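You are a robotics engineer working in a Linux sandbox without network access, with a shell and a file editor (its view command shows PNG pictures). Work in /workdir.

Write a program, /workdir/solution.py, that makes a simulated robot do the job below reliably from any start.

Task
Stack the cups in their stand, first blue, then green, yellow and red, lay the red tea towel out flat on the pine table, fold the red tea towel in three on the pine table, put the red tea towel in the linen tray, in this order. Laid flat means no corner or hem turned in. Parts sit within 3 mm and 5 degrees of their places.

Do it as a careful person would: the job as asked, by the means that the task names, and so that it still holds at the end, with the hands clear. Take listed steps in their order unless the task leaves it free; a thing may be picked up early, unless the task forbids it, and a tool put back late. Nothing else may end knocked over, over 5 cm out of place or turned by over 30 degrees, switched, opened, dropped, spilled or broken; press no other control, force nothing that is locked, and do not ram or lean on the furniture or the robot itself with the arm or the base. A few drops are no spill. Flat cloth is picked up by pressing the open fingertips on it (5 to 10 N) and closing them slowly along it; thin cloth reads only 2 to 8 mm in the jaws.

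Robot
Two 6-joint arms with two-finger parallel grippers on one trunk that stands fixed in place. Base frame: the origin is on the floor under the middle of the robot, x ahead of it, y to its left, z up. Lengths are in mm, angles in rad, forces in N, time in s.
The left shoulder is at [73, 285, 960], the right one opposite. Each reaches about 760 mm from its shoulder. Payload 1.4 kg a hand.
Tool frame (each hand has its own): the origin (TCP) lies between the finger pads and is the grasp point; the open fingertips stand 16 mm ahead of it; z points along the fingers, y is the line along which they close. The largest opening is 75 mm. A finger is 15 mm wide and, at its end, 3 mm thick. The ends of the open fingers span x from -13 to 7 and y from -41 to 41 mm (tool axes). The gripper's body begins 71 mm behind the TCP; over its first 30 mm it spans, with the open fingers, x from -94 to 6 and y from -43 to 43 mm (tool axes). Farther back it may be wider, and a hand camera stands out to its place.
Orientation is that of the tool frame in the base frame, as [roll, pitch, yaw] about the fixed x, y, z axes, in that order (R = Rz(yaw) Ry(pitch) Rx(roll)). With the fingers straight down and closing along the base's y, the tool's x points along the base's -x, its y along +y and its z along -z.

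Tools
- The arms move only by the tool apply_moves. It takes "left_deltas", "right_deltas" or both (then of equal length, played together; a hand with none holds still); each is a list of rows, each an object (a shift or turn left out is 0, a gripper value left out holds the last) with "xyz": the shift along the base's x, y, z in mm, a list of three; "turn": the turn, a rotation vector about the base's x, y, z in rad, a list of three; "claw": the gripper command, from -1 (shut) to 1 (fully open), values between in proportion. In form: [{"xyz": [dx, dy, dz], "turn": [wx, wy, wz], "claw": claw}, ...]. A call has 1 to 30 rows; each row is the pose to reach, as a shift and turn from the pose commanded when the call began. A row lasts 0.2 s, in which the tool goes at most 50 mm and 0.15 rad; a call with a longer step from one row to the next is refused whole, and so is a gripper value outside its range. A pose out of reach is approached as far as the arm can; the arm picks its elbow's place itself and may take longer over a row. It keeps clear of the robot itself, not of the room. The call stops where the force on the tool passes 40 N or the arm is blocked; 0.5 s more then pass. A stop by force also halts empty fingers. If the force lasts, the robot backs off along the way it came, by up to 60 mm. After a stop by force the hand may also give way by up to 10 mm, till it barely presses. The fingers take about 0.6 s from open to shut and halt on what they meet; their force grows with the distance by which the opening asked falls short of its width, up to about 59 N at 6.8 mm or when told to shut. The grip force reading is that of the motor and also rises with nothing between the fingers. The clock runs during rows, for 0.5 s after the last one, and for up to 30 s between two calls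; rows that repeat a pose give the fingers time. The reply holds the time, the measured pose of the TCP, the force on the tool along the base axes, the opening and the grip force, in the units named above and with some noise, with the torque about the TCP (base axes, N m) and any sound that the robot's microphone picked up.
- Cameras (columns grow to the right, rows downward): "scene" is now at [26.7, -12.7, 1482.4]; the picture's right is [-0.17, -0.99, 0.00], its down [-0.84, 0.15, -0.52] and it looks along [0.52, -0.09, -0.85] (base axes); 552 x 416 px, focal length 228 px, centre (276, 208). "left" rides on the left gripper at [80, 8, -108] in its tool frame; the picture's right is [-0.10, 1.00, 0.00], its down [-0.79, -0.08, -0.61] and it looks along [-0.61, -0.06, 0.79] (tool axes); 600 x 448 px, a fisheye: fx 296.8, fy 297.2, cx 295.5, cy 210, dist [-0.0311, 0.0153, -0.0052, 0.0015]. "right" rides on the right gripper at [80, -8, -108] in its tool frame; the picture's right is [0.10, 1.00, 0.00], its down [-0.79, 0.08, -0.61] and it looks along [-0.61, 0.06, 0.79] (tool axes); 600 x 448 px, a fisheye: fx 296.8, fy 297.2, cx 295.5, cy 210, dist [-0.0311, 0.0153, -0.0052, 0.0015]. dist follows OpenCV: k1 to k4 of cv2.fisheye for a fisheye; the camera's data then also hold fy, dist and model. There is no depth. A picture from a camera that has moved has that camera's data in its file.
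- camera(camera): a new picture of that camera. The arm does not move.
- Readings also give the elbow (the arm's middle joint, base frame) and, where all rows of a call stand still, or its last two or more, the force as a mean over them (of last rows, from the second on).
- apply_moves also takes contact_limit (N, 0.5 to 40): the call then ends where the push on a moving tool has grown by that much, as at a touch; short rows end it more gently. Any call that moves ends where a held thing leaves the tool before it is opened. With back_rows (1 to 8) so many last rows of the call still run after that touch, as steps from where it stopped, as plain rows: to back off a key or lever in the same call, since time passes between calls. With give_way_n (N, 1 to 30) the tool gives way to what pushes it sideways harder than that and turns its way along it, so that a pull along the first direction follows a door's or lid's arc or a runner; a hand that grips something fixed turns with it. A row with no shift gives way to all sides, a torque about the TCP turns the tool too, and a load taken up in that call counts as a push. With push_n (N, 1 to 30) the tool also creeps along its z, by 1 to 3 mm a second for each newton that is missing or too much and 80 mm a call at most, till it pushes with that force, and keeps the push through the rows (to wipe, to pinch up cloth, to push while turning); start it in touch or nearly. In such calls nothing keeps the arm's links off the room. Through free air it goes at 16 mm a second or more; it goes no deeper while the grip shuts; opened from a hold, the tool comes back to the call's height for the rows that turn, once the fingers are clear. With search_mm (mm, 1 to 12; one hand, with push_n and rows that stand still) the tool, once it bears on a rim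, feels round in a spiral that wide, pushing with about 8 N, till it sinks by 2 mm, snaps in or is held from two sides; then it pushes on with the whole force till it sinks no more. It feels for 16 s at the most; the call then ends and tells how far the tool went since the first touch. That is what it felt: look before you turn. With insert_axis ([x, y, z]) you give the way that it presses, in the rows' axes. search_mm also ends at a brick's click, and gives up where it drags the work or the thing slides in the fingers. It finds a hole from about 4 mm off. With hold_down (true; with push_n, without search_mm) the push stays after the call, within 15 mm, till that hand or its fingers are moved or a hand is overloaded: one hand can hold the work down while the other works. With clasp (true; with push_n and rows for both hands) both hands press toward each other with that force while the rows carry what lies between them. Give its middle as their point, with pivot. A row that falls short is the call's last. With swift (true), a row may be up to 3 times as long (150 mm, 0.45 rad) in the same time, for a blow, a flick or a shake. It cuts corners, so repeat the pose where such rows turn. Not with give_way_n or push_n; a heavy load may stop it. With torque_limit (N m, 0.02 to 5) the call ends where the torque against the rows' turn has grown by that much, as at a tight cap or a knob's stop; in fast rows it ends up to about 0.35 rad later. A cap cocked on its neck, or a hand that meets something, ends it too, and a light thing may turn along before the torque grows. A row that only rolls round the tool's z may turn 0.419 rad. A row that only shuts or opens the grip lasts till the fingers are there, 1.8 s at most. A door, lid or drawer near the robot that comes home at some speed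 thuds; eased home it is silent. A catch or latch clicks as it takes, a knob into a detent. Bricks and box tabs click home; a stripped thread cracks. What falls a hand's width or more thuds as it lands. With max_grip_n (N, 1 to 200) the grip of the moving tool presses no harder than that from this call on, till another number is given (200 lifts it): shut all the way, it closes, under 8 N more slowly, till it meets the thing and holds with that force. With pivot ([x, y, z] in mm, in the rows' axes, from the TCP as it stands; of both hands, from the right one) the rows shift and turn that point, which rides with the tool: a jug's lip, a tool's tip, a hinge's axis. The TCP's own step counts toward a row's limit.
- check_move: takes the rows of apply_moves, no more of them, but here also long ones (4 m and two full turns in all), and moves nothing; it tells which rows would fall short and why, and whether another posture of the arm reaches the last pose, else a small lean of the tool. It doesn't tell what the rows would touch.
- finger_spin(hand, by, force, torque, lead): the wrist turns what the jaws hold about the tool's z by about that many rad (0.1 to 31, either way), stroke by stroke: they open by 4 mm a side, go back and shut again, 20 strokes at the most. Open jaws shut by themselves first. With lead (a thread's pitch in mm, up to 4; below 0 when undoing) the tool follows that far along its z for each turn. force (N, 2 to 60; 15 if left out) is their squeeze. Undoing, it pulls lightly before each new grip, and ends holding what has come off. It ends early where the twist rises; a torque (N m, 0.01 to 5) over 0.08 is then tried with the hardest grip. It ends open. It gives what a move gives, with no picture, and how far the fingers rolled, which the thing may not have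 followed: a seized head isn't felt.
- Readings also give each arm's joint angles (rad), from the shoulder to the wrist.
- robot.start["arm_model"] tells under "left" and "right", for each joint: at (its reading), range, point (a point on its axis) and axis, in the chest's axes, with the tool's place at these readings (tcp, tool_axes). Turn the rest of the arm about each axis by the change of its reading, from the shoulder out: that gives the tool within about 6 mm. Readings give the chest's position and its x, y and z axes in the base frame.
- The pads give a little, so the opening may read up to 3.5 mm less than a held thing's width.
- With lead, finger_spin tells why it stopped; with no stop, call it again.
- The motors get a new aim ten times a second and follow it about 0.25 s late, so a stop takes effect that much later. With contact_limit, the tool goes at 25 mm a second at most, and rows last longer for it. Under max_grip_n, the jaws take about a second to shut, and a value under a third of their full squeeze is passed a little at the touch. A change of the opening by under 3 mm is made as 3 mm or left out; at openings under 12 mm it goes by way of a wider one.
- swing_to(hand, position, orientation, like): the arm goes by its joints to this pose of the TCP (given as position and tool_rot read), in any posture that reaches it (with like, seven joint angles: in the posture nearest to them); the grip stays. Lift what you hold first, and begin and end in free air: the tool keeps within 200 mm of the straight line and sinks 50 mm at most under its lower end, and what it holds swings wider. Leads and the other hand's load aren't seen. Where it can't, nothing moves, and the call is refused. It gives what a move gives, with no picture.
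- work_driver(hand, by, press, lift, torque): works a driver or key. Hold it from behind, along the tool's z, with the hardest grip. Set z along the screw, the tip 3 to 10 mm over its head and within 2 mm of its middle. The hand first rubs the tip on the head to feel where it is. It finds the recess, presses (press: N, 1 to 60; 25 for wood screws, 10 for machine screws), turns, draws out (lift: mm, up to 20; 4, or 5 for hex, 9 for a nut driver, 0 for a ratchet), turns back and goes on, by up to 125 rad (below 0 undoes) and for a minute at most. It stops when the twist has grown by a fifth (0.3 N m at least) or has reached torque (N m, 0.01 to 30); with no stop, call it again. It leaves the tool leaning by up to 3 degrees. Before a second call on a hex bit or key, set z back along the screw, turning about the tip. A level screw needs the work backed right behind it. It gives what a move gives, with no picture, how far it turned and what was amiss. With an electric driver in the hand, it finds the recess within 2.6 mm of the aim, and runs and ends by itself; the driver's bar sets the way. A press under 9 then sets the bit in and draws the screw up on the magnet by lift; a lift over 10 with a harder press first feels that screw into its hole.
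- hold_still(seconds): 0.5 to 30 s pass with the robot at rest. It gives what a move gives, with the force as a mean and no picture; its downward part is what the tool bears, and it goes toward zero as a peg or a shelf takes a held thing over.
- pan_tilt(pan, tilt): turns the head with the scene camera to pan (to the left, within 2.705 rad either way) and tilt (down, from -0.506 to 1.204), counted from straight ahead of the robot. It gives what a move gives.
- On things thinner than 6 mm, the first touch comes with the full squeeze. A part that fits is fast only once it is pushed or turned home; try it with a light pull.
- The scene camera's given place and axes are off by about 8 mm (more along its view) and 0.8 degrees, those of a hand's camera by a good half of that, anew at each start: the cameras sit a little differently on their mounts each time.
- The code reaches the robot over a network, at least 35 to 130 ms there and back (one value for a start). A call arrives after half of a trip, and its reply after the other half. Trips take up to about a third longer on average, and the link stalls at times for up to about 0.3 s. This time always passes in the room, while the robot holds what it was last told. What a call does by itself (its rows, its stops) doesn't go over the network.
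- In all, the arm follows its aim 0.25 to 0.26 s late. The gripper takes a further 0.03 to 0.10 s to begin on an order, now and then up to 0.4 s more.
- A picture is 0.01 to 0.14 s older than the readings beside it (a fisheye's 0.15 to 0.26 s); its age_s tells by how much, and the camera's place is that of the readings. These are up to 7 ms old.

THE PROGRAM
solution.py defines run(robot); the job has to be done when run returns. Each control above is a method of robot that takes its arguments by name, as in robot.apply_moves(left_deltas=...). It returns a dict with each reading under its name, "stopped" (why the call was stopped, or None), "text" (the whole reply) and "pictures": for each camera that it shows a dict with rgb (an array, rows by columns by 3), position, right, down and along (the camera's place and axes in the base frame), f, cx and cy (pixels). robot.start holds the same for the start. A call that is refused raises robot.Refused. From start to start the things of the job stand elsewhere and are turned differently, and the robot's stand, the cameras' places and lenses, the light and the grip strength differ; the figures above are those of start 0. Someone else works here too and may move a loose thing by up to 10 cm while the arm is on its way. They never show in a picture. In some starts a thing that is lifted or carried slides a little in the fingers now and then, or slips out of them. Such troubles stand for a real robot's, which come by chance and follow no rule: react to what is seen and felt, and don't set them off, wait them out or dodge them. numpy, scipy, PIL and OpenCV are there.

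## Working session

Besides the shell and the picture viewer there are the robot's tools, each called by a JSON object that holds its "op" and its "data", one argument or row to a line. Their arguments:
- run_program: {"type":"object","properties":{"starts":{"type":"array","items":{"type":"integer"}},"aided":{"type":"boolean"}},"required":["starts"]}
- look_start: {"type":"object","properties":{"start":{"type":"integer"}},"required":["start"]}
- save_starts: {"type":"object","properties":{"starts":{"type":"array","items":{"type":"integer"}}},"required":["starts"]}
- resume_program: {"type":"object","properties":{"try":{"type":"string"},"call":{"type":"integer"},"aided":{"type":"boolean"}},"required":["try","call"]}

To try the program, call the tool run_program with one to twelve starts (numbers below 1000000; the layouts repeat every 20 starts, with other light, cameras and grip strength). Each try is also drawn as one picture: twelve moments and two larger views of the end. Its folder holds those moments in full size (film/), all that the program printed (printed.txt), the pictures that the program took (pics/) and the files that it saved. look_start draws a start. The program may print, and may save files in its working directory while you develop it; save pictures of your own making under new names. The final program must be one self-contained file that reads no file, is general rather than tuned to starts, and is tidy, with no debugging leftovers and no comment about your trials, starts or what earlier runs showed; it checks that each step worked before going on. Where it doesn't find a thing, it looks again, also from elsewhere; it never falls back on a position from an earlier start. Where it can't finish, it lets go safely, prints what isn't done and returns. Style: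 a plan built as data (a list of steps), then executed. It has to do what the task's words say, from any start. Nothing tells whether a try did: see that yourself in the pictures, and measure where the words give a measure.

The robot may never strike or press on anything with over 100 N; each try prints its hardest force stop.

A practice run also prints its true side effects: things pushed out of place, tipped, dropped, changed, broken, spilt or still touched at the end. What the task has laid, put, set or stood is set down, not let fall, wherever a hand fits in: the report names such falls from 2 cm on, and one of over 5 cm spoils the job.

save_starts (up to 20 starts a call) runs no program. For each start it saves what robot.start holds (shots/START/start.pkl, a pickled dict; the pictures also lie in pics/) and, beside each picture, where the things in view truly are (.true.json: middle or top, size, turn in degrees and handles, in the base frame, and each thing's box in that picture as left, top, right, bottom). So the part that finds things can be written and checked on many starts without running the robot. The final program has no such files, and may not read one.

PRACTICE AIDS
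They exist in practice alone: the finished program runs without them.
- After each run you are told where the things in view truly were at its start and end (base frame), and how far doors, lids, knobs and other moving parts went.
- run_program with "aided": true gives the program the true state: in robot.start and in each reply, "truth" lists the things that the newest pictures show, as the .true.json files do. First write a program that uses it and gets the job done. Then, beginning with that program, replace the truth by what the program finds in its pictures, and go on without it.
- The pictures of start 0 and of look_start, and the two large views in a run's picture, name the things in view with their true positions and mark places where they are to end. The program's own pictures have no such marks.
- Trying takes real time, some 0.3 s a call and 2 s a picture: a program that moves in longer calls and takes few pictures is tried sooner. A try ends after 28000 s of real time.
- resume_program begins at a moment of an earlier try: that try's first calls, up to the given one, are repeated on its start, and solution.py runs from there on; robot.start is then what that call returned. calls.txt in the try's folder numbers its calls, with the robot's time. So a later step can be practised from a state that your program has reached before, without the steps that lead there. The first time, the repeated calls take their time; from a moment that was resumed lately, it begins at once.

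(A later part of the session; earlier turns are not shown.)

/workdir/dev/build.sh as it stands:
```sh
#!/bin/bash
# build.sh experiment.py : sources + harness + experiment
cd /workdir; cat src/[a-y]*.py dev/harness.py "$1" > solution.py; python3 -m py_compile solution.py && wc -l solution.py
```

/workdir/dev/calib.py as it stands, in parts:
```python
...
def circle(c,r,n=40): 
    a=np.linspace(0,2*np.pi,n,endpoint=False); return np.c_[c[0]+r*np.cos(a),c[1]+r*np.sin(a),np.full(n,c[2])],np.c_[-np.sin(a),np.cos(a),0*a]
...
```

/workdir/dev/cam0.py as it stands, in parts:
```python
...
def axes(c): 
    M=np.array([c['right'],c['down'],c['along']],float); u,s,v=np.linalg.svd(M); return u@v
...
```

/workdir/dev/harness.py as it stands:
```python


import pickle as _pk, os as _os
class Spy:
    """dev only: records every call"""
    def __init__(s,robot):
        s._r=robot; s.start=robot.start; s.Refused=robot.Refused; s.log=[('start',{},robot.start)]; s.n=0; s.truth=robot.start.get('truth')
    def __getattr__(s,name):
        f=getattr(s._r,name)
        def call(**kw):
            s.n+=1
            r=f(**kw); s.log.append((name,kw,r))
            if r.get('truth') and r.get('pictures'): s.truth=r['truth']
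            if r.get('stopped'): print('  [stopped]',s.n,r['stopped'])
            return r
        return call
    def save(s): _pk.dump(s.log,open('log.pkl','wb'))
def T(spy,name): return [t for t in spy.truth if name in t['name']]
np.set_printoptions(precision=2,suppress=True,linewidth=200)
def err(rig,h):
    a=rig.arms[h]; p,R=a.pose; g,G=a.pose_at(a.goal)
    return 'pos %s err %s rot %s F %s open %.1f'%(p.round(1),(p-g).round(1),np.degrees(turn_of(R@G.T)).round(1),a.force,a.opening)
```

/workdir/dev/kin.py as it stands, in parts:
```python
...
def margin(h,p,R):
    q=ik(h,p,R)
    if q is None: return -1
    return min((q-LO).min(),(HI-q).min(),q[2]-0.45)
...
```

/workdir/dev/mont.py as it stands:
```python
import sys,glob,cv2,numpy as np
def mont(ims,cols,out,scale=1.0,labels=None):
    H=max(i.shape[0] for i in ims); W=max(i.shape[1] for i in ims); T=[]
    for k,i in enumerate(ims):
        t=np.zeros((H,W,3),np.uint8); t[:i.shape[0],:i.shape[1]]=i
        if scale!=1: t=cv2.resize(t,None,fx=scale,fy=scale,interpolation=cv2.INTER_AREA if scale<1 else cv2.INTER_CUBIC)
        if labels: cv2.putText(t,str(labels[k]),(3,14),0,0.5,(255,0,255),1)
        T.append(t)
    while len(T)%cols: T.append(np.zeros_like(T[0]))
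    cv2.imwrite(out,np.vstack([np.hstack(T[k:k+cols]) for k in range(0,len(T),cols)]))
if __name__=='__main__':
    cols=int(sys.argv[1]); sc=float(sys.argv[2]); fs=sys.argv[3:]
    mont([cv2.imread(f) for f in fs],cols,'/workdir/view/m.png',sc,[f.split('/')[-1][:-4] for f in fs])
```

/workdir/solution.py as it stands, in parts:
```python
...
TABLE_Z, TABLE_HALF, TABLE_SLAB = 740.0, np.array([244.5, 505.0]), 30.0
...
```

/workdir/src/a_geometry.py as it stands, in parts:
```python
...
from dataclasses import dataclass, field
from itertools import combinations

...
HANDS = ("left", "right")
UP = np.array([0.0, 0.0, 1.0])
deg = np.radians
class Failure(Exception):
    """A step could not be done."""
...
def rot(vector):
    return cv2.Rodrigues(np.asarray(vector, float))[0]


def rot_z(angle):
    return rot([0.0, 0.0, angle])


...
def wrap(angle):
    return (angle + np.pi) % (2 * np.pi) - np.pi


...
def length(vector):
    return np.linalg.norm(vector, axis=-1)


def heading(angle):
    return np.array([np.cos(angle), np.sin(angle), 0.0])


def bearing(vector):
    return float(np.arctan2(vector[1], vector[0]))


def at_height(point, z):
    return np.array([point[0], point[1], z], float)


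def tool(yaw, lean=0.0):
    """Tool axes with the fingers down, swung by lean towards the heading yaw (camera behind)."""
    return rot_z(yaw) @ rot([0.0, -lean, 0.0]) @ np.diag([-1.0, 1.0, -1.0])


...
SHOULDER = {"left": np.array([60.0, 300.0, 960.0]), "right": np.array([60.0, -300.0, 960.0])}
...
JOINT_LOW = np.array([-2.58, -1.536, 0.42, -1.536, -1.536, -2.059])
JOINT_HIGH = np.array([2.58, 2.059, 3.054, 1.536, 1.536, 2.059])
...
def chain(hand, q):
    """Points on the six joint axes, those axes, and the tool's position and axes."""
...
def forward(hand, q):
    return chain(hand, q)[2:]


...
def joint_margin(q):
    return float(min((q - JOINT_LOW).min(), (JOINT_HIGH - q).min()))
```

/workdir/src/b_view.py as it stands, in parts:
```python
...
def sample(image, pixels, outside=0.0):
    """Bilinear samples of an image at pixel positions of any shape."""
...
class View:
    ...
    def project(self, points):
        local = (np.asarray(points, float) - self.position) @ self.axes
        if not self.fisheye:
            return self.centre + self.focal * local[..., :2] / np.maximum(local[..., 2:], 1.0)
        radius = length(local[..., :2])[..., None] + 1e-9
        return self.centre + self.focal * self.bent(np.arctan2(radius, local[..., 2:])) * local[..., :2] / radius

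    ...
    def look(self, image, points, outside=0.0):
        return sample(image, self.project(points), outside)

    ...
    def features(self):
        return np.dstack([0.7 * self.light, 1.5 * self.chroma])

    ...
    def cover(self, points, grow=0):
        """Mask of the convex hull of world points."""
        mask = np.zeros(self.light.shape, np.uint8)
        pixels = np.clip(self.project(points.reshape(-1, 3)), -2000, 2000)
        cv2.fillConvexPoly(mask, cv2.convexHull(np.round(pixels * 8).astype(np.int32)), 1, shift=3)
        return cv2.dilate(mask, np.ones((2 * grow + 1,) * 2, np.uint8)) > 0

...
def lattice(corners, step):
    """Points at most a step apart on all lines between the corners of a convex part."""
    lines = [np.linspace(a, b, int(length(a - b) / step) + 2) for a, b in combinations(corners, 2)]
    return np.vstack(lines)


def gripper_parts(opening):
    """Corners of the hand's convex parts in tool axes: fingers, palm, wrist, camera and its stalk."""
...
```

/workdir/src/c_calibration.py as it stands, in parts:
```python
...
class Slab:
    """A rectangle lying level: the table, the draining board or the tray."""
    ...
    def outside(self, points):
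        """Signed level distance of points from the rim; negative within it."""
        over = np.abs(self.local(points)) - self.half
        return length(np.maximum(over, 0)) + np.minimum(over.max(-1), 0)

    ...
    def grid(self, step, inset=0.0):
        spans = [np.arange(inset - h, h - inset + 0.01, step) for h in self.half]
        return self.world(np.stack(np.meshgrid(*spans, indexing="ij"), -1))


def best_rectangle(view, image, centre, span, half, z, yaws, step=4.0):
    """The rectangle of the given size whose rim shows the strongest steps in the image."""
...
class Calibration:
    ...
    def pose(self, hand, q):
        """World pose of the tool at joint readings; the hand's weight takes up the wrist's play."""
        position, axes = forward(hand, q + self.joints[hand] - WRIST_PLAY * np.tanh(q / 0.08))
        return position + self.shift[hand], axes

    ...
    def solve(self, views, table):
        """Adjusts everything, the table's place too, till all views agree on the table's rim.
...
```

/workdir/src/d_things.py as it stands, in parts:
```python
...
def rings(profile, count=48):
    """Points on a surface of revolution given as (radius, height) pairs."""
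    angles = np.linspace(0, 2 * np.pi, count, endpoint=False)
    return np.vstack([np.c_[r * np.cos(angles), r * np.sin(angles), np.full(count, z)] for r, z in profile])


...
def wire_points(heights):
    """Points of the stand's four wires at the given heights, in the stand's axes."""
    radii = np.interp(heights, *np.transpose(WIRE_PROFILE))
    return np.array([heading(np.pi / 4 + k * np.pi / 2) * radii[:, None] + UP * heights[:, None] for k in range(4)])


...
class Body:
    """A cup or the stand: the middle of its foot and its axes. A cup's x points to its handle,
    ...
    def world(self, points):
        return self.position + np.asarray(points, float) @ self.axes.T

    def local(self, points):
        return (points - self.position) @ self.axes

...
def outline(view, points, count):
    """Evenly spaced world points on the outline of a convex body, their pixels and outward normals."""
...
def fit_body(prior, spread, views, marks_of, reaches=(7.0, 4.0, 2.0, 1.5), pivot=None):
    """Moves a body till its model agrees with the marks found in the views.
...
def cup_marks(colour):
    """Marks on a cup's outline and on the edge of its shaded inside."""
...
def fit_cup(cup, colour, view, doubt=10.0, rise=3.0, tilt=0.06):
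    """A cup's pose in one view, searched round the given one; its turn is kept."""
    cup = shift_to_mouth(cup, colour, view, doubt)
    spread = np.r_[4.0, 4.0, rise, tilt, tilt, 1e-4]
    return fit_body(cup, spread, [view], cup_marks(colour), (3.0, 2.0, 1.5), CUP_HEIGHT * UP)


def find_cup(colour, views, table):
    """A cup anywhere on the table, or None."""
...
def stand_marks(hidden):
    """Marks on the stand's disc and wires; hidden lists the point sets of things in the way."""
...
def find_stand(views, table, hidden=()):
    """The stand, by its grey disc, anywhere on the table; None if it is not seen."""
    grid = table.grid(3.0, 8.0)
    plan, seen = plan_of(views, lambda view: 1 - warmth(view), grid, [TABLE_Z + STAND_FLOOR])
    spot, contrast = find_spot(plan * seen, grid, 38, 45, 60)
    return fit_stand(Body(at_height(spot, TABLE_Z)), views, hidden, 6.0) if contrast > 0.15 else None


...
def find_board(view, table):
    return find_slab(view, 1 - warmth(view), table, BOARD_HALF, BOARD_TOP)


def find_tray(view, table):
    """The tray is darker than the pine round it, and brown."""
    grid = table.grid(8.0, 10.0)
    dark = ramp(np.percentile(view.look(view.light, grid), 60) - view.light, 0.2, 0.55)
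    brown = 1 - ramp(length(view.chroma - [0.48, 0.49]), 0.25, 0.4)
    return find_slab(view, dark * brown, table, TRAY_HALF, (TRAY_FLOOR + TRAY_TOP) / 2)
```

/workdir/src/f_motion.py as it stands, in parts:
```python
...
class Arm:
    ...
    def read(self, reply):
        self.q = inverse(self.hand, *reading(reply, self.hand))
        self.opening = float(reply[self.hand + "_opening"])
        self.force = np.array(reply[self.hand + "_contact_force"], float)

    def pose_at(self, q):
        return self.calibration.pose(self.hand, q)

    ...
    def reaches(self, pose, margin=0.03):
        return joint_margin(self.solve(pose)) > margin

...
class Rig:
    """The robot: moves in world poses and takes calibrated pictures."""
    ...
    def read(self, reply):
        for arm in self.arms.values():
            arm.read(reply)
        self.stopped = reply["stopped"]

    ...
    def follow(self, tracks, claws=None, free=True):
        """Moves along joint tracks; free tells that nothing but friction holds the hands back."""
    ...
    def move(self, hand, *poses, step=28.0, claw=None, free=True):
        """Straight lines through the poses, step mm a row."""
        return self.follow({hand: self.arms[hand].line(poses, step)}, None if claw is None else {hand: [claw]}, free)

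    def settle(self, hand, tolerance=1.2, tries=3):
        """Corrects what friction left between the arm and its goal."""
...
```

View /workdir/view/m.png

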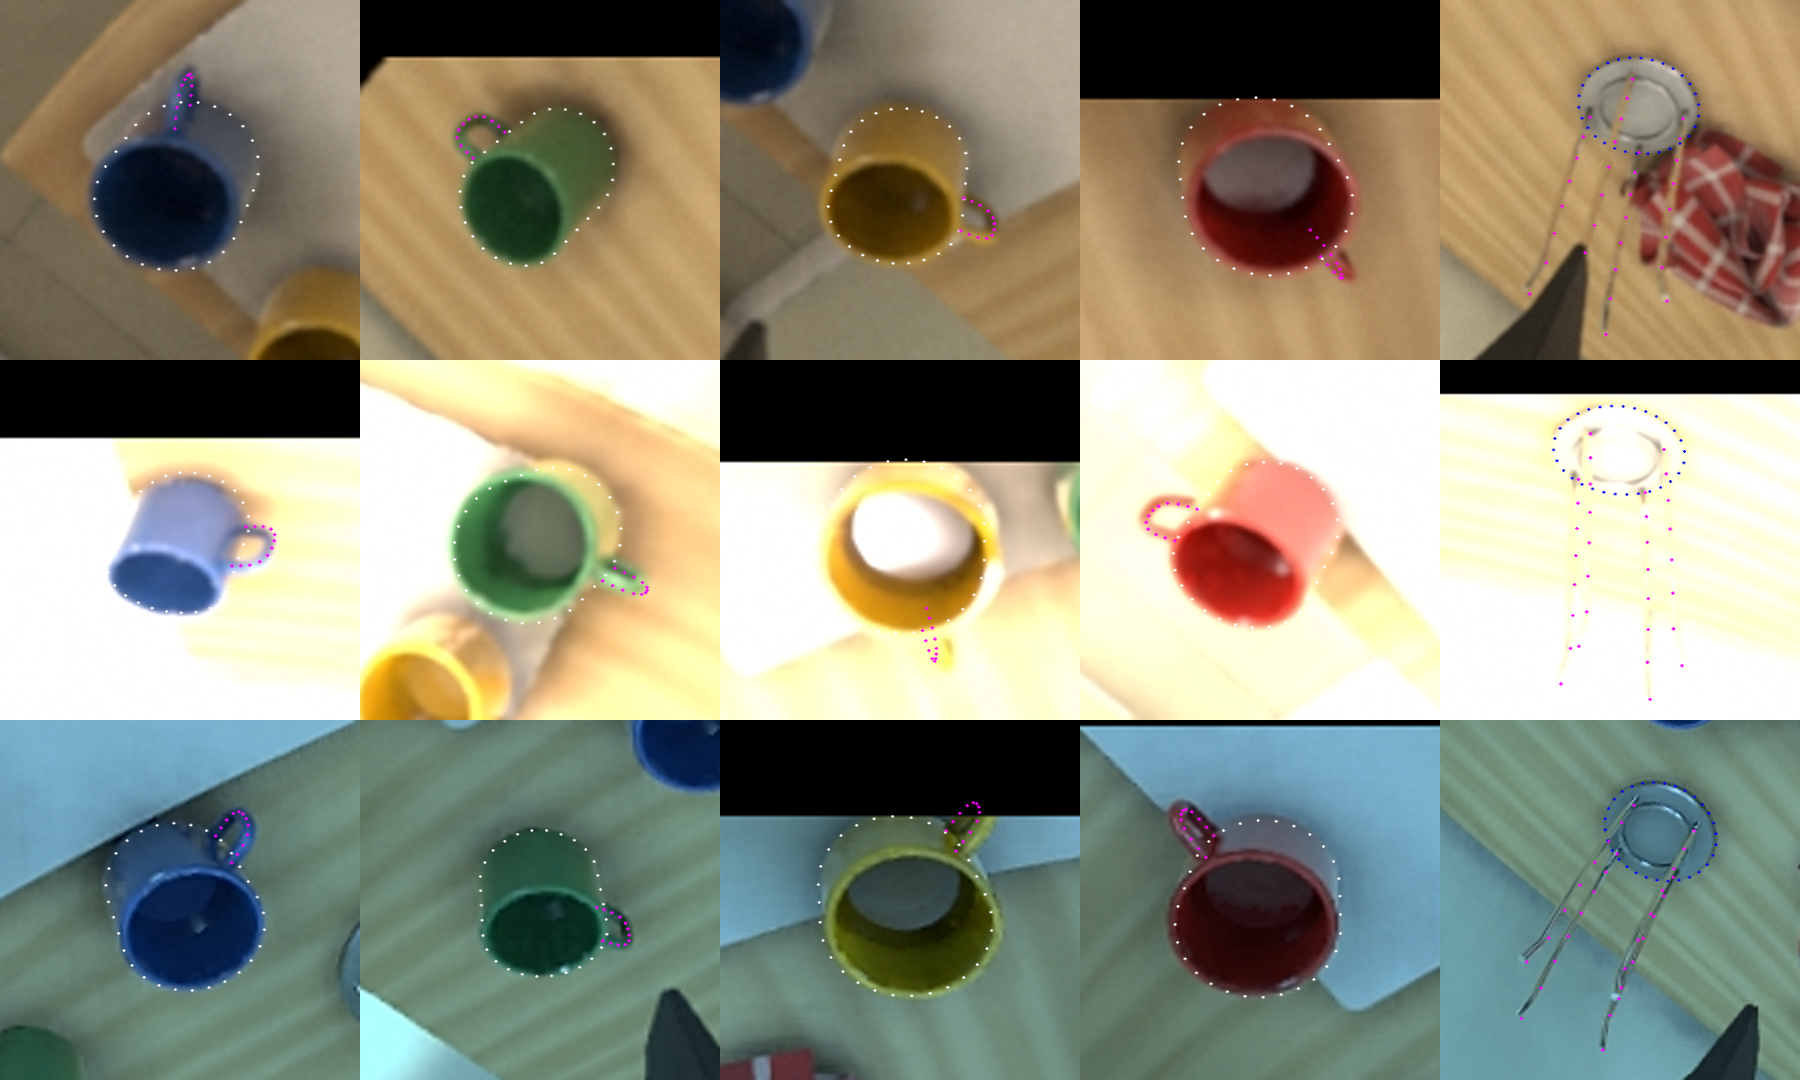

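```bash
cd /workdir; cat > src/e_room.py <<'EOF'


# ---------------------------------------------------------------- free space

CELL, HEAP_TOP = 4.0, 84.0
MOUNT_FRONT, MOUNT_TOP, ROOM_LEFT = 140.0, 925.0, 660.0
CUP_HULL = np.vstack([rings(((12, 0), (22, 0), (27, 7), (27, 46), (14, 46)), 36), HANDLE_LINE + [2.5, 0, 2.5]])


@lru_cache(maxsize=None)
def hand_points(opening):
    """Points all over the hand, in tool axes."""
    points = np.vstack([lattice(part, 10.0) for part in gripper_parts(opening)])
    return points[np.unique(np.round(points / 5), axis=0, return_index=True)[1]]


def carried(pose, points):
    return pose[0] + points @ pose[1].T


def redness(view):
    return view.chroma[..., 0] - view.chroma[..., 1]


def cloth_mask(view):
    """1 where the picture shows red things, the towel's pale stripes included."""
    if "cloth" not in view.scores:
        red = cv2.morphologyEx((redness(view) > 0.2).astype(np.uint8), cv2.MORPH_OPEN, np.ones((2, 2), np.uint8))
        size = 15 if view.fisheye else 7
        red = cv2.morphologyEx(red, cv2.MORPH_CLOSE, cv2.getStructuringElement(cv2.MORPH_ELLIPSE, (size, size)))
        view.scores["cloth"] = red.astype(np.float32)
    return view.scores["cloth"]


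class Room:
    """Where the things on the table are, and the space that they leave for the hands."""

    def __init__(self, table):
        self.table, self.board, self.tray, self.stand = table, None, None, None
        self.cups = {}
        self.grid = Slab(np.array([450.0, 0.0]), 0.0, np.array([500.0, 850.0]), TABLE_Z).grid(CELL)
        self.heap = np.zeros(self.grid.shape[:2])

    def cells(self, points):
        index = np.round((points[..., :2] - self.grid[0, 0, :2]) / CELL).astype(int)
        return tuple(np.moveaxis(np.clip(index, 0, np.array(self.heap.shape) - 1), -1, 0))

    def floor(self, points):
        """Height of the table or the board under points."""
        on_board = self.board is not None and self.board.outside(points) < 0
        return np.where(on_board, BOARD_TOP, TABLE_Z)

    def heights(self, without=(), margin=8.0):
        """Map of how high things stand, each widened by the margin."""
        heights = np.where(self.table.outside(self.grid) < 0, self.floor(self.grid), 0.0)
        heights[self.table.local(self.grid)[..., 0] > TABLE_HALF[0] + 10] = 2000
        heights[self.grid[..., 1] > ROOM_LEFT] = 2000
        heights[(self.grid[..., 0] < MOUNT_FRONT) & (np.abs(self.grid[..., 1]) < 400)] = MOUNT_TOP
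        if self.tray and "tray" not in without:
            heights[self.tray.outside(self.grid) < 6] = TRAY_TOP
        if "towel" not in without:
            heights = np.maximum(heights, np.where(self.heap > 0, TABLE_Z + self.heap, 0))
        solids = [cup.world(CUP_HULL) for colour, cup in self.cups.items() if colour not in without]
        if self.stand and "stand" not in without:
            solids.append(self.stand.world(rings([(r, STAND_HEIGHT + 20 * (r < 30)) for r in range(4, 37, 4)], 72)))
        for points in solids:
            np.maximum.at(heights, self.cells(points), points[:, 2])
        reach = int(round(margin / CELL))
        return cv2.dilate(heights, cv2.getStructuringElement(cv2.MORPH_ELLIPSE, (2 * reach + 1,) * 2))

    def clearance(self, heights, points):
        """How far the points stay above everything."""
        return float((points[..., 2] - heights[self.cells(points)]).min())

    def find_heap(self, views):
        """Carves the towel's heap out of the views, as a map of heights."""
        layers = np.arange(4.0, HEAP_TOP, 8.0)
        points = self.grid[None] + layers[:, None, None, None] * UP
        red = seen = 0
        for view in views:
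            clear = view.clear.copy()
            for cup in self.cups.values():
                clear[view.cover(cup.world(CUP_HULL), 4)] = 0
            pixels = view.project(points)
            shown = sample(clear, pixels) > 0.99
            red, seen = red + shown * sample(cloth_mask(view), pixels), seen + shown
        solid = (red > 0.8 * seen) & (seen >= min(2, len(views))) & (self.table.outside(self.grid) < 30)
        heap = (solid * (layers[:, None, None] + 4)).max(0)
        self.heap = heap * largest(ndimage.binary_opening(heap > 0, iterations=2))


def largest(mask):
    """The largest connected part of a mask, its holes filled."""
    labels, count = ndimage.label(mask)
    if not count:
        return mask > 0
    return ndimage.binary_fill_holes(labels == 1 + np.bincount(labels.ravel())[1:].argmax())
EOF
sed -i 's/^from itertools import combinations/from functools import lru_cache\nfrom itertools import combinations/' src/a_geometry.py
cat > /tmp/lay.py <<'EOF'
exec(open('/workdir/dev/load.py').read())
print(json.load(open(glob.glob('shots/2/pics/*scene.true.json')[0])))
EOF
python3 /tmp/lay.py | cut -c1-2500
```

```text
{'time_s': 0.0, 'things': [{'name': 'wire cup stand', 'centre': [507.0, -183.0, 815.0], 'size': [80.0, 80.0, 151.0], 'yaw': 107.0, 'tilt': 0, 'foot_top_z': [740.0, 891.0], 'box': [315, 166, 348, 214]}, {'name': 'stacking cup', 'centre': [319.0, -455.0, 771.0], 'size': [74.0, 54.0, 46.0], 'yaw': 127.0, 'tilt': 0, 'foot_top_z': [748.0, 794.0], 'box': [422, 236, 448, 259]}, {'name': 'stacking cup', 'centre': [600.0, -392.0, 763.0], 'size': [74.0, 54.0, 46.0], 'yaw': -85.0, 'tilt': 0, 'foot_top_z': [740.0, 786.0], 'box': [378, 170, 389, 185]}, {'name': 'stacking cup', 'centre': [423.0, -471.0, 771.0], 'size': [74.0, 54.0, 46.0], 'yaw': 23.0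, 'tilt': 0, 'foot_top_z': [748.0, 794.0], 'box': [417, 207, 441, 231]}, {'name': 'stacking cup', 'centre': [335.0, -236.0, 763.0], 'size': [74.0, 54.0, 46.0], 'yaw': 112.0, 'tilt': 0, 'foot_top_z': [740.0, 786.0], 'box': [344, 235, 369, 258]}, {'name': 'red tea towel', 'centre': [495.0, -53.0, 759.0], 'corners': [[476.0, -152.0, 749.0], [589.0, -54.0, 742.0], [491.0, 53.0, 741.0], [402.0, -11.0, 741.0]], 'top_z': 810.0, 'own_corners': [[491.0, 53.0, 741.0], [442.0, -93.0, 742.0], [469.0, -147.0, 761.0], [581.0, -10.0, 741.0]], 'lies_open': 0.19, 'box': [271, 183, 319, 233]}, {'name': 'linen tray', 'top': [480.0, 345.0, 746.0], 'size': [188.0, 338.0], 'yaw': -90.0}, {'name': 'draining board', 'centre': [385.0, -407.0, 744.0], 'size': [190.0, 180.0, 8.0], 'yaw': -94.0, 'tilt': 0, 'foot_top_z': [740.0, 748.0], 'box': [370, 208, 445, 263]}]}
```

```bash
cd /workdir; cat > src/g_worker.py <<'EOF'


# ---------------------------------------------------------------- looking round and getting about

SURVEY = (((300, -330, 1000), 0, 15), ((340, -290, 875), 0, 25), ((330, -300, 1120), 0, 40), ((470, -300, 990), 0, 48),
          ((390, -260, 975), 55, 20), ((370, -380, 975), -50, 15), ((300, -170, 975), 20, 0))
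PARK = ((250, -450, 980), -35, 12)
LIMB = 42.0 * np.array([[0, 0, -1], [0.8, 0, -0.6], [-0.8, 0, -0.6], [0, 0.8, -0.6], [0, -0.8, -0.6]])


def sided(hand, position, yaw, lean):
    """A pose given for the right hand, in degrees, or its mirror image for the left."""
    side = 1 if hand == "right" else -1
    return np.array(position, float) * [1, side, 1], tool(side * deg(yaw), deg(lean))


def shifted(pose, shift):
    return pose[0] + shift, pose[1]


def within_limits(q):
    return np.clip(q, JOINT_LOW + 0.04, JOINT_HIGH - 0.04)


def joint_line(hand, start, end):
    way = length(forward(hand, end)[0] - forward(hand, start)[0])
    return list(np.linspace(start, end, int(max(np.abs(end - start).max() / 0.11, way / 36)) + 2)[1:])


class Worker:
    """Keeps track of the room and takes the hands through it."""

    def __init__(self, robot):
        self.rig = Rig(robot)
        self.arms = self.rig.arms
        self.room = None

    def tour(self, hands, poses):
        """Pictures of the hands' cameras from poses that lie above everything on the table."""
        views = []
        for pose in poses:
            goals = {hand: self.arms[hand].solve(sided(hand, *pose)) for hand in hands}
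            self.rig.follow({hand: joint_line(hand, self.arms[hand].goal, within_limits(q)) for hand, q in goals.items()})
            views += [self.rig.look(hand) for hand in hands]
        return views

    def calibrate(self):
        views = self.tour(HANDS, SURVEY + (PARK,))
        self.rig.read(self.rig.robot.pan_tilt(pan=0.0, tilt=1.02))
        scene = self.rig.look("scene")
        table = best_rectangle(scene, scene.features(), np.array([510.0, 0.0]), (420, 720), TABLE_HALF, TABLE_Z,
                               deg(np.arange(-8, 8.1, 1)))
        self.rig.calibration.solve(views + [scene], table)
        self.room = Room(table)
        self.take_stock(views + [scene])

    def take_stock(self, views):
        """Finds all things in the views, of which the last is the scene camera's."""
        room, table = self.room, self.room.table
        room.board, room.tray = find_board(views[-1], table), find_tray(views[-1], table)
        for colour in CUP_CHROMA:
            cup = find_cup(colour, views, table)
            if cup:
                room.cups[colour] = cup
        room.find_heap(views)
        room.stand = find_stand(views, table, [cup.world(CUP_BODY) for cup in room.cups.values()])

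    def body_points(self, hand, q, points):
        """World points of the hand, of what it holds (points, in tool axes) and of the forearm."""
        elbow, wrist, centre = chain(hand, q)[0][2:5] + self.rig.calibration.shift[hand]
        arm = np.vstack([np.linspace(centre, wrist, 4), np.linspace(wrist, elbow, 10)])
        return np.vstack([carried(self.arms[hand].pose_at(q), points), (arm[:, None] + LIMB).reshape(-1, 3)])

    def fits(self, hand, pose, heights, points, gap=4.0, margin=0.07):
        """Whether the hand reaches a pose and has room there."""
        q = self.arms[hand].solve(pose)
        return joint_margin(q) > margin and self.room.clearance(heights, self.body_points(hand, q, points)) > gap

    def route(self, hand, pose, without=(), load=None):
        """Joint track that rises, crosses as low as is clear, and comes down on the pose."""
        arm = self.arms[hand]
        heights, points = self.room.heights(without, 16.0), hand_points(75.0)
        points = points if load is None else np.vstack([points, load])
        ends = arm.pose_at(arm.goal), pose
        for level in np.arange(min(end[0][2] for end in ends), 1150, 12.0):
            lifts = [[within_limits(arm.solve((at_height(position, z), axes)))
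                      for z in np.linspace(position[2], max(position[2], level), int(max(level - position[2], 0) / 24) + 2)]
                     for position, axes in ends]
            across = [lifts[0][-1]] + joint_line(hand, lifts[0][-1], lifts[1][-1])
            fine = np.linspace(across[0], across[-1], 3 * len(across))
            if all(self.room.clearance(heights, self.body_points(hand, q, points)) > 12 for q in fine):
                return lifts[0][1:] + across + lifts[1][::-1]
        raise Failure("no free way for the %s hand" % hand)

    def travel(self, hand, pose, without=(), load=None, claw=None):
        return self.rig.follow({hand: self.route(hand, pose, without, load)}, None if claw is None else {hand: [claw]})

    def grip(self, hand, claw):
        """Works the fingers with the arm at rest; returns the opening."""
        self.rig.call([{hand: (self.arms[hand].aim, claw)}] * 3, {})
        return self.arms[hand].opening
EOF
cat > src/h_cups.py <<'EOF'


# ---------------------------------------------------------------- stacking the cups

HANDLE_GRIP = np.array([45.0, 0.0, 29.0]), tool(np.pi, deg(55))
HANDLE_OPENING, HANDLE_BACK, BODY_GRIP_HEIGHT = 36.0, 26.0, 33.0
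HOVER = STAND_HEIGHT + 10


def claw_for(opening):
    return opening / 37.5 - 1


def pose_on(body, grip):
    """World pose of a grip that is given in a body's axes."""
    return body.world(grip[0]), body.axes @ grip[1]


def grip_of(body, pose):
    return body.local(pose[0]), body.axes.T @ pose[1]


def body_in(pose, grip):
    """Where a body is that a hand at this pose holds by this grip."""
    axes = pose[1] @ grip[1].T
    return Body(pose[0] - axes @ grip[0], axes)


def load_of(grip):
    return (CUP_HULL - grip[0]) @ grip[1]


def upright(cup):
    return Body(cup.world(23 * UP) - 23 * UP, rot_z(cup.yaw), cup.match)


class Stacker:
    """Puts cups into the stand. The wires leave room only for a cup held by its handle, so a cup
    whose handle is out of reach, or that stands in the hand's way, is first set down elsewhere."""

    def __init__(self, worker, hand="right"):
        self.worker, self.rig, self.hand = worker, worker.rig, hand
        self.arm = worker.arms[hand]
        self.stacked = []

    @property
    def room(self):
        return self.worker.room

    def seat(self, gap, height):
        """A cup on the stand's axis with its handle in the given gap between the wires."""
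        stand = self.room.stand
        return Body(at_height(stand.position, TABLE_Z + height), rot_z(stand.yaw + gap * np.pi / 2))

    def seat_height(self):
        return STAND_FLOOR + CUP_PITCH * len(self.stacked)

    def way_in_free(self, gap, heights):
        poses = [pose_on(self.seat(gap, height), HANDLE_GRIP) for height in (self.seat_height() - 4, HOVER + 10)]
        poses += [shifted(pose, HANDLE_BACK * self.seat(gap, 0).axes[:, 0]) for pose in poses]
        return all(self.worker.fits(self.hand, pose, heights, hand_points(HANDLE_OPENING), 2.0) for pose in poses)

    def in_the_way(self, gap, colour):
        """The things that keep the hand from lowering this cup through a gap; None if it is out of reach."""
        loose = set(self.room.cups) - set(self.stacked) - {colour} | {"towel"}
        fixed = {"stand", colour, *self.stacked}
        if not self.way_in_free(gap, self.room.heights(loose | fixed)):
            return None
        return [name for name in sorted(loose) if not self.way_in_free(gap, self.room.heights(loose - {name} | fixed, 12.0))]

    def choose_gap(self, colour):
        def cost(gap):
            blocking = self.in_the_way(gap, colour)
            if blocking is None:
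                return np.inf
            handle = self.seat(gap, 0).axes[:, 0]
            turn = abs(wrap(bearing(-handle) - bearing(self.room.stand.position - SHOULDER[self.hand])))
            other = self.stacked and handle @ self.room.cups[self.stacked[-1]].axes[:, 0] < 0.7
            return 2 * turn + 0.5 * len(blocking) + 2 * ("towel" in blocking) + 3 * bool(other)

        gap = min(range(4), key=cost)
        if cost(gap) == np.inf:
            raise Failure("the stand is out of reach")
        return gap

    def handle_free(self, cup, heights):
        """Whether the hand can come at the cup's handle and lift it."""
        pose = pose_on(cup, HANDLE_GRIP)
        poses = pose, shifted(pose, HANDLE_BACK * cup.axes[:, 0]), shifted(pose, 130 * UP)
        return cup.tilt < deg(6) and all(
            self.worker.fits(self.hand, pose, heights, hand_points(HANDLE_OPENING), 5.0, 0.12) for pose in poses)

    def body_grips(self, cup, heights):
        """Grips from above that keep the fingers off the handle and have room, the best first."""
        grips = []
        for turn, lean in product(deg([-40, -25, -10, 10, 25, 40, 130, 145, 160, 180, 200, 215, 230]), deg([0, 12, 24, 36, 45])):
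            grip = BODY_GRIP_HEIGHT * UP, tool(turn, lean)
            pose = pose_on(cup, grip)
            if self.arm.reaches(shifted(pose, 55 * UP), 0.05) and self.worker.fits(self.hand, pose, heights, hand_points(75.0)):
                grips.append((lean + 0.2 * np.abs(self.arm.solve(pose)[4:]).sum(), grip))
        return [grip for _, grip in sorted(grips, key=lambda entry: entry[0])]

    def spots(self, colour, gap):
        """Flat, free places for a cup, well clear of the hand's way to the stand; the nearest first."""
        room, seat = self.room, self.seat(gap, 0)
        spots = room.table.grid(20.0, 45.0).reshape(-1, 3)
        heights = room.heights({colour}, 52.0)
        free = heights[room.cells(spots)] <= TABLE_Z
        if room.board:
            spots[room.board.outside(spots) < -32, 2] = BOARD_TOP
            free |= (spots[:, 2] == BOARD_TOP) & (heights[room.cells(spots)] <= BOARD_TOP)
        along, aside = seat.local(spots)[:, :2].T
        free &= (length(spots - seat.position) > 130) & ((along < 0) | (along > 290) | (np.abs(aside) > 95))
        spots = spots[free & (length((spots - SHOULDER[self.hand])[:, :2]) < 580)]
        return spots[np.argsort(length(spots - room.cups[colour].position))]

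    def plan_move(self, colour, gap):
        """A grip on the cup's body, and a place from where its handle can be taken."""
        cup, heights = self.room.cups[colour], self.room.heights({colour}, 12.0)
        grips = self.body_grips(cup, heights) or self.body_grips(cup, self.room.heights({colour}, 4.0))
        for turns in ((0, 25, -25), (50, -50, 75, -75)):
            for spot, turn in product(self.spots(colour, gap), deg(turns)):
                place = Body(spot, rot_z(bearing(SHOULDER[self.hand] - spot) + turn))
                if not self.handle_free(place, heights):
                    continue
                for grip in grips:
                    pose = pose_on(place, grip)
                    if self.arm.reaches(shifted(pose, 45 * UP), 0.07) and self.worker.fits(self.hand, pose, heights, hand_points(75.0)):
                        return grip, place
        raise Failure("no way to take the %s cup" % colour)

    def see_cup(self, colour, doubt):
        """Measures a cup anew with the hand's camera; False if it is not where it was."""
        view, old = self.rig.look(self.hand), self.room.cups[colour]
        cup = fit_cup(old, colour, view, doubt)
        trace("see", colour, view, old, cup)
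        if cup.match < 0.55:
            return False
        self.room.cups[colour] = cup if cup.tilt > deg(5) else upright(cup)
        return True

    def move_cup(self, colour, gap):
        grip, place = self.plan_move(colour, gap)
        self.worker.travel(self.hand, shifted(pose_on(self.room.cups[colour], grip), 55 * UP), claw=1.0)
        if not self.see_cup(colour, 12.0):
            return False
        cup = self.room.cups[colour]
        pose = pose_on(cup, grip)
        self.rig.move(self.hand, shifted(pose, 40 * UP), pose, step=14.0)
        self.rig.settle(self.hand, 2.5, 1)
        grip = grip_of(cup, self.arm.pose)
        trace("grip", self.worker.grip(self.hand, -1.0))
        pose = pose_on(place, grip)
        self.worker.travel(self.hand, shifted(pose, 22 * UP), {colour}, load_of(grip))
        self.rig.move(self.hand, shifted(pose, -3 * UP), step=7.0, free=False)
        trace("down", self.arm.opening, self.arm.pose[0] - pose[0])
        self.worker.grip(self.hand, 1.0)
        self.rig.move(self.hand, shifted(pose, 50 * UP), step=14.0)
        self.room.cups[colour] = place
        return self.see_cup(colour, 8.0)

    def take_handle(self, colour):
        """Pinches the cup's handle; returns the grip, or None."""
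        def before():
            cup = self.room.cups[colour]
            return shifted(pose_on(cup, HANDLE_GRIP), HANDLE_BACK * cup.axes[:, 0])

        self.worker.travel(self.hand, shifted(before(), 125 * UP), claw=1.0)
        if not self.see_cup(colour, 12.0):
            return None
        self.rig.move(self.hand, shifted(before(), 80 * UP), before(), step=20.0, claw=claw_for(HANDLE_OPENING))
        if not self.see_cup(colour, 0.0):
            return None
        cup = upright(self.room.cups[colour])
        self.rig.move(self.hand, pose_on(cup, HANDLE_GRIP), step=8.0)
        self.rig.settle(self.hand, 2.0, 2)
        grip = grip_of(cup, self.arm.pose)
        trace("pinch", self.worker.grip(self.hand, -1.0), grip[0])
        self.rig.move(self.hand, shifted(self.arm.pose, 30 * UP), step=10.0)
        return grip[0] * [1, 0, 1], HANDLE_GRIP[1]

    def see_both(self, colour, grip):
        """Measures the held cup and the stand in one picture; returns the grip as seen."""
        view, pose = self.rig.look(self.hand), self.arm.pose
        old = body_in(pose, grip)
        cup = fit_body(old, np.r_[2.0, 1.5, 2.0, 0.03, 0.05, 1e-4], [view], cup_marks(colour), (5.0, 3.0, 1.5), grip[0])
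        hidden = [cup.world(CUP_BODY)] + [self.room.cups[name].world(CUP_BODY) for name in self.stacked]
        stand = fit_body(self.room.stand, np.r_[3.0, 3.0, 3.0, 0.01, 0.01, 0.03], [view], stand_marks(hidden), (4.0, 3.0, 2.0, 1.5), 150 * UP)
        trace("both", colour, view, old, cup, self.room.stand, stand)
        self.room.stand = stand
        return grip_of(cup, pose)

    def insert(self, colour, grip, gap):
        def over(height, back=0.0):
            stand = self.room.stand
            seat = Body(stand.world(height * UP), self.seat(gap, 0).axes)
            return shifted(pose_on(seat, grip), back * seat.axes[:, 0])

        self.worker.travel(self.hand, over(HOVER + 20, 40.0), {colour}, load_of(grip))
        grip = self.see_both(colour, grip)
        self.rig.move(self.hand, over(HOVER), step=12.0)
        grip = self.see_both(colour, grip)
        self.rig.move(self.hand, over(HOVER - 6), step=6.0)
        grip = self.see_both(colour, grip)
        for height in (HOVER - 35, self.seat_height() - 4):
            self.rig.move(self.hand, over(height), step=7.0, free=False)
            trace("in", height, self.arm.pose[0] - over(height)[0], self.arm.force)
            grip = self.see_both(colour, grip)
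        self.worker.grip(self.hand, claw_for(HANDLE_OPENING))
        self.rig.move(self.hand, over(self.seat_height(), HANDLE_BACK), over(HOVER, HANDLE_BACK + 20), step=14.0)
        self.room.cups[colour] = self.seat(gap, self.seat_height())
        self.stacked.append(colour)
        self.see_cup(colour, 0.0)

    def stack(self, colour):
        for _ in range(8):
            gap = self.choose_gap(colour)
            blocking = self.in_the_way(gap, colour)
            trace("stack", colour, gap, blocking)
            if "towel" in blocking:
                raise Failure("towel in the way")
            if blocking or not self.handle_free(self.room.cups[colour], self.room.heights({colour})):
                if not self.move_cup((blocking + [colour])[0], gap):
                    self.search()
                continue
            grip = self.take_handle(colour)
            if grip is None:
                self.search()
                continue
            return self.insert(colour, grip, gap)

    def search(self):
        self.worker.travel(self.hand, sided(self.hand, *SURVEY[0]))
        views = self.worker.tour([self.hand], SURVEY[3:] + (PARK,))
        for colour in set(CUP_CHROMA) - set(self.stacked):
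            self.room.cups[colour] = find_cup(colour, views, self.room.table) or self.room.cups[colour]
EOF
sed -i 's/^from itertools import combinations/from itertools import combinations, product/' src/a_geometry.py
cat >> dev/harness.py <<'EOF'
SPY=[None]
def _dots(im,px,col,s=1,o=(0,0),r=1):
    for u in (np.asarray(px).reshape(-1,2)-o+.5)*s-.5:
        if np.all(np.abs(u)<5000): cv2.circle(im,tuple(np.round(u*8).astype(int)),int(r*8),col,-1,cv2.LINE_AA,3)
def _b(b): return '%s y%.0f t%.1f m%.2f'%(b.position.round(1),np.degrees(b.yaw),np.degrees(b.tilt),b.match)
def trace(tag,*a):
    n=SPY[0].n if SPY[0] else 0
    views=[x for x in a if isinstance(x,View)]
    print(n,tag,*[_b(x) if isinstance(x,Body) else (x.round(1) if isinstance(x,np.ndarray) else round(x,2) if isinstance(x,float) else x) for x in a if not isinstance(x,View)])
    if views and tag in('see','both'):
        v=views[0]; im=cv2.resize(v.rgb[...,::-1],None,fx=2,fy=2,interpolation=cv2.INTER_CUBIC); B=[x for x in a if isinstance(x,Body)]
        _dots(im,outline(v,B[1].world(CUP_BODY),40)[1],(255,255,255),2); _dots(im,v.project(B[1].world(HANDLE_LINE)),(255,0,255),2); _dots(im,v.project(B[1].world(CUP_MOUTH[::3])),(255,255,0),2)
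        if tag=='both': _dots(im,v.project(B[3].world(wire_points(np.arange(151,0,-10.)))),(255,0,255),2); _dots(im,v.project(B[3].world(STAND_DISC[:48:2])),(255,0,0),2)
        cv2.imwrite('t%03d_%s.jpg'%(n,tag),im[:600,200:1000])
EOF
cat > dev/e3.py <<'EOF'
def run(robot):
    spy=SPY[0]=Spy(robot); w=Worker(spy); s=Stacker(w)
    try:
        w.calibrate(); r=w.room
        _pk.dump((w.rig.calibration.__dict__,r.table.__dict__),open('cal2.pkl','wb'))
        for k,c in r.cups.items(): trace(k,c)
        trace('stand',r.stand,r.heap.max(),(r.heap>0).sum()*16)
        for c in CUP_CHROMA: s.stack(c)
        w.travel('right',sided('right',*PARK))
    except Failure as e: print('FAIL',e)
    finally: spy.save()
EOF
dev/build.sh dev/e3.py
cat > dev/plancheck.py <<'EOF'
exec(open('/workdir/dev/load.py').read())
exec(open('/workdir/dev/harness.py').read())
class Fake:
    def __init__(s,st): s.start=st
def world(n):
    st=pickle.load(open('/workdir/shots/%d/start.pkl'%n,'rb')); T=json.load(open(glob.glob('/workdir/shots/%d/pics/*scene.true.json'%n)[0]))['things']
    for f in glob.glob('/workdir/shots/%d/pics/*.true.json'%n):
        for t in json.load(open(f))['things']:
            if not any(t['name']==u['name'] and t.get('centre')==u.get('centre') for u in T): T.append(t)
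    g=lambda k:[t for t in T if k in t['name']]
    w=Worker(Fake(st)); tr=g('tray')[0]; r=w.room=Room(Slab(np.array(tr['top'][:2])-[-35,365],0.,TABLE_HALF,TABLE_Z))
    r.tray=Slab(np.array(tr['top'][:2]),0.,TRAY_HALF,TRAY_TOP); b=g('board')[0]; r.board=Slab(np.array(b['centre'][:2]),deg(b['yaw']),BOARD_HALF,BOARD_TOP)
    s=g('stand')[0]; r.stand=Body(at_height(s['centre'],740),rot_z(deg(s['yaw'])))
    for c,t in zip(CUP_CHROMA,g('stacking')):
        a=deg(t['yaw']); r.cups[c]=Body(np.array(t['centre'])-10*heading(a)-23*UP,rot([0,deg(t['tilt']),0])@rot_z(a))
    m=np.zeros(r.heap.shape,np.uint8); cv2.fillConvexPoly(m,np.array(r.cells(np.array(g('towel')[0]['corners']))).T[:,::-1].astype(np.int32),1); r.heap=cv2.dilate(m,np.ones((5,5)))*60.
    return w
if __name__=='__main__':
  for n in range(20):
    w=world(n); s=Stacker(w); out=[]; t0=time.time()
    try:
      for c in list(w.room.cups):
        for k in range(6):
            gap=s.choose_gap(c); bl=s.in_the_way(gap,c)
            if 'towel' in bl: out.append('TOWEL'); w.room.heap*=0; continue
            if bl or not s.handle_free(w.room.cups[c],w.room.heights({c})):
                m=(bl+[c])[0]; grip,place=s.plan_move(m,gap); out.append('mv %s %d'%(m[0],length(place.position-w.room.cups[m].position))); w.room.cups[m]=place; continue
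            seat=s.seat(gap,s.seat_height()); w.room.cups[c]=seat; s.stacked.append(c); out.append('%s(%d)'%(c[0].upper(),np.degrees(wrap(seat.yaw-bearing(SHOULDER['right']-seat.position))))); break
    except Failure as e: out.append(str(e))
    print(n,out,round(time.time()-t0,1))
EOF
python3 dev/plancheck.py
```

```text
1514 solution.py
0 ['mv y 56', 'mv b 84', 'B(-33)', 'mv g 19', 'G(-33)', 'Y(-33)', 'R(-33)'] 3.8
1 ['mv b 8', 'B(4)', 'mv g 7', 'G(4)', 'mv y 142', 'Y(4)', 'mv r 18', 'R(4)'] 3.2
2 ['TOWEL', 'mv r 117', 'mv b 98', 'B(2)', 'mv g 11', 'G(2)', 'mv y 8', 'Y(2)', 'R(2)'] 3.8
3 ['mv g 128', 'mv y 147', 'mv b 20', 'B(-3)', 'G(-3)', 'Y(-3)', 'mv r 73', 'R(-3)'] 3.3
4 ['mv g 47', 'mv y 44', 'mv b 41', 'B(-1)', 'G(-1)', 'Y(-1)', 'mv r 32', 'R(-1)'] 3.2
5 ['mv r 86', 'mv b 302', 'B(23)', 'mv g 6', 'G(23)', 'mv y 139', 'Y(23)', 'R(23)'] 3.9
6 ['mv g 93', 'mv b 37', 'B(-27)', 'G(-27)', 'mv y 85', 'Y(-27)', 'mv r 49', 'R(-27)'] 3.1
7 ['mv b 145', 'B(21)', 'mv g 114', 'G(21)', 'mv y 173', 'Y(21)', 'mv r 7', 'R(21)'] 3.1
8 ['mv b 210', 'B(3)', 'mv g 115', 'G(3)', 'Y(3)', 'R(3)'] 2.5
9 ['mv g 136', 'mv y 117', 'B(0)', 'G(0)', 'Y(0)', 'mv r 97', 'R(0)'] 2.7
10 ['mv b 53', 'B(23)', 'mv g 163', 'G(23)', 'Y(23)', 'mv r 218', 'R(23)'] 3.0
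11 ['mv b 234', 'B(-31)', 'mv g 18', 'G(-31)', 'mv y 30', 'Y(-31)', 'mv r 31', 'R(-31)'] 3.1
12 ['mv y 310', 'mv b 20', 'B(-28)', 'mv g 71', 'G(-28)', 'Y(-28)', 'mv r 106', 'R(-28)'] 3.9
13 ['mv y 145', 'mv b 26', 'B(-30)', 'mv g 46', 'G(-30)', 'Y(-30)', 'mv r 56', 'R(-30)'] 3.7
14 ['mv b 228', 'B(12)', 'mv g 57', 'G(12)', 'mv y 1', 'Y(12)', 'mv r 48', 'R(12)'] 3.1
15 ['B(49)', 'mv g 121', 'G(49)', 'mv y 18', 'Y(49)', 'mv r 54', 'R(49)'] 3.0
16 ['B(43)', 'mv g 99', 'G(43)', 'mv y 1', 'Y(43)', 'mv r 73', 'R(43)'] 3.0
17 ['mv b 44', 'B(57)', 'mv g 45', 'G(57)', 'Y(57)', 'mv r 118', 'R(57)'] 3.2
18 ['mv y 145', 'mv b 8', 'B(-22)', 'mv g 126', 'G(-22)', 'Y(-22)', 'mv r 85', 'R(-22)'] 3.8
19 ['mv y 98', 'mv b 56', 'B(9)', 'mv g 36', 'G(9)', 'Y(9)', 'mv r 73', 'R(9)'] 3.4
```

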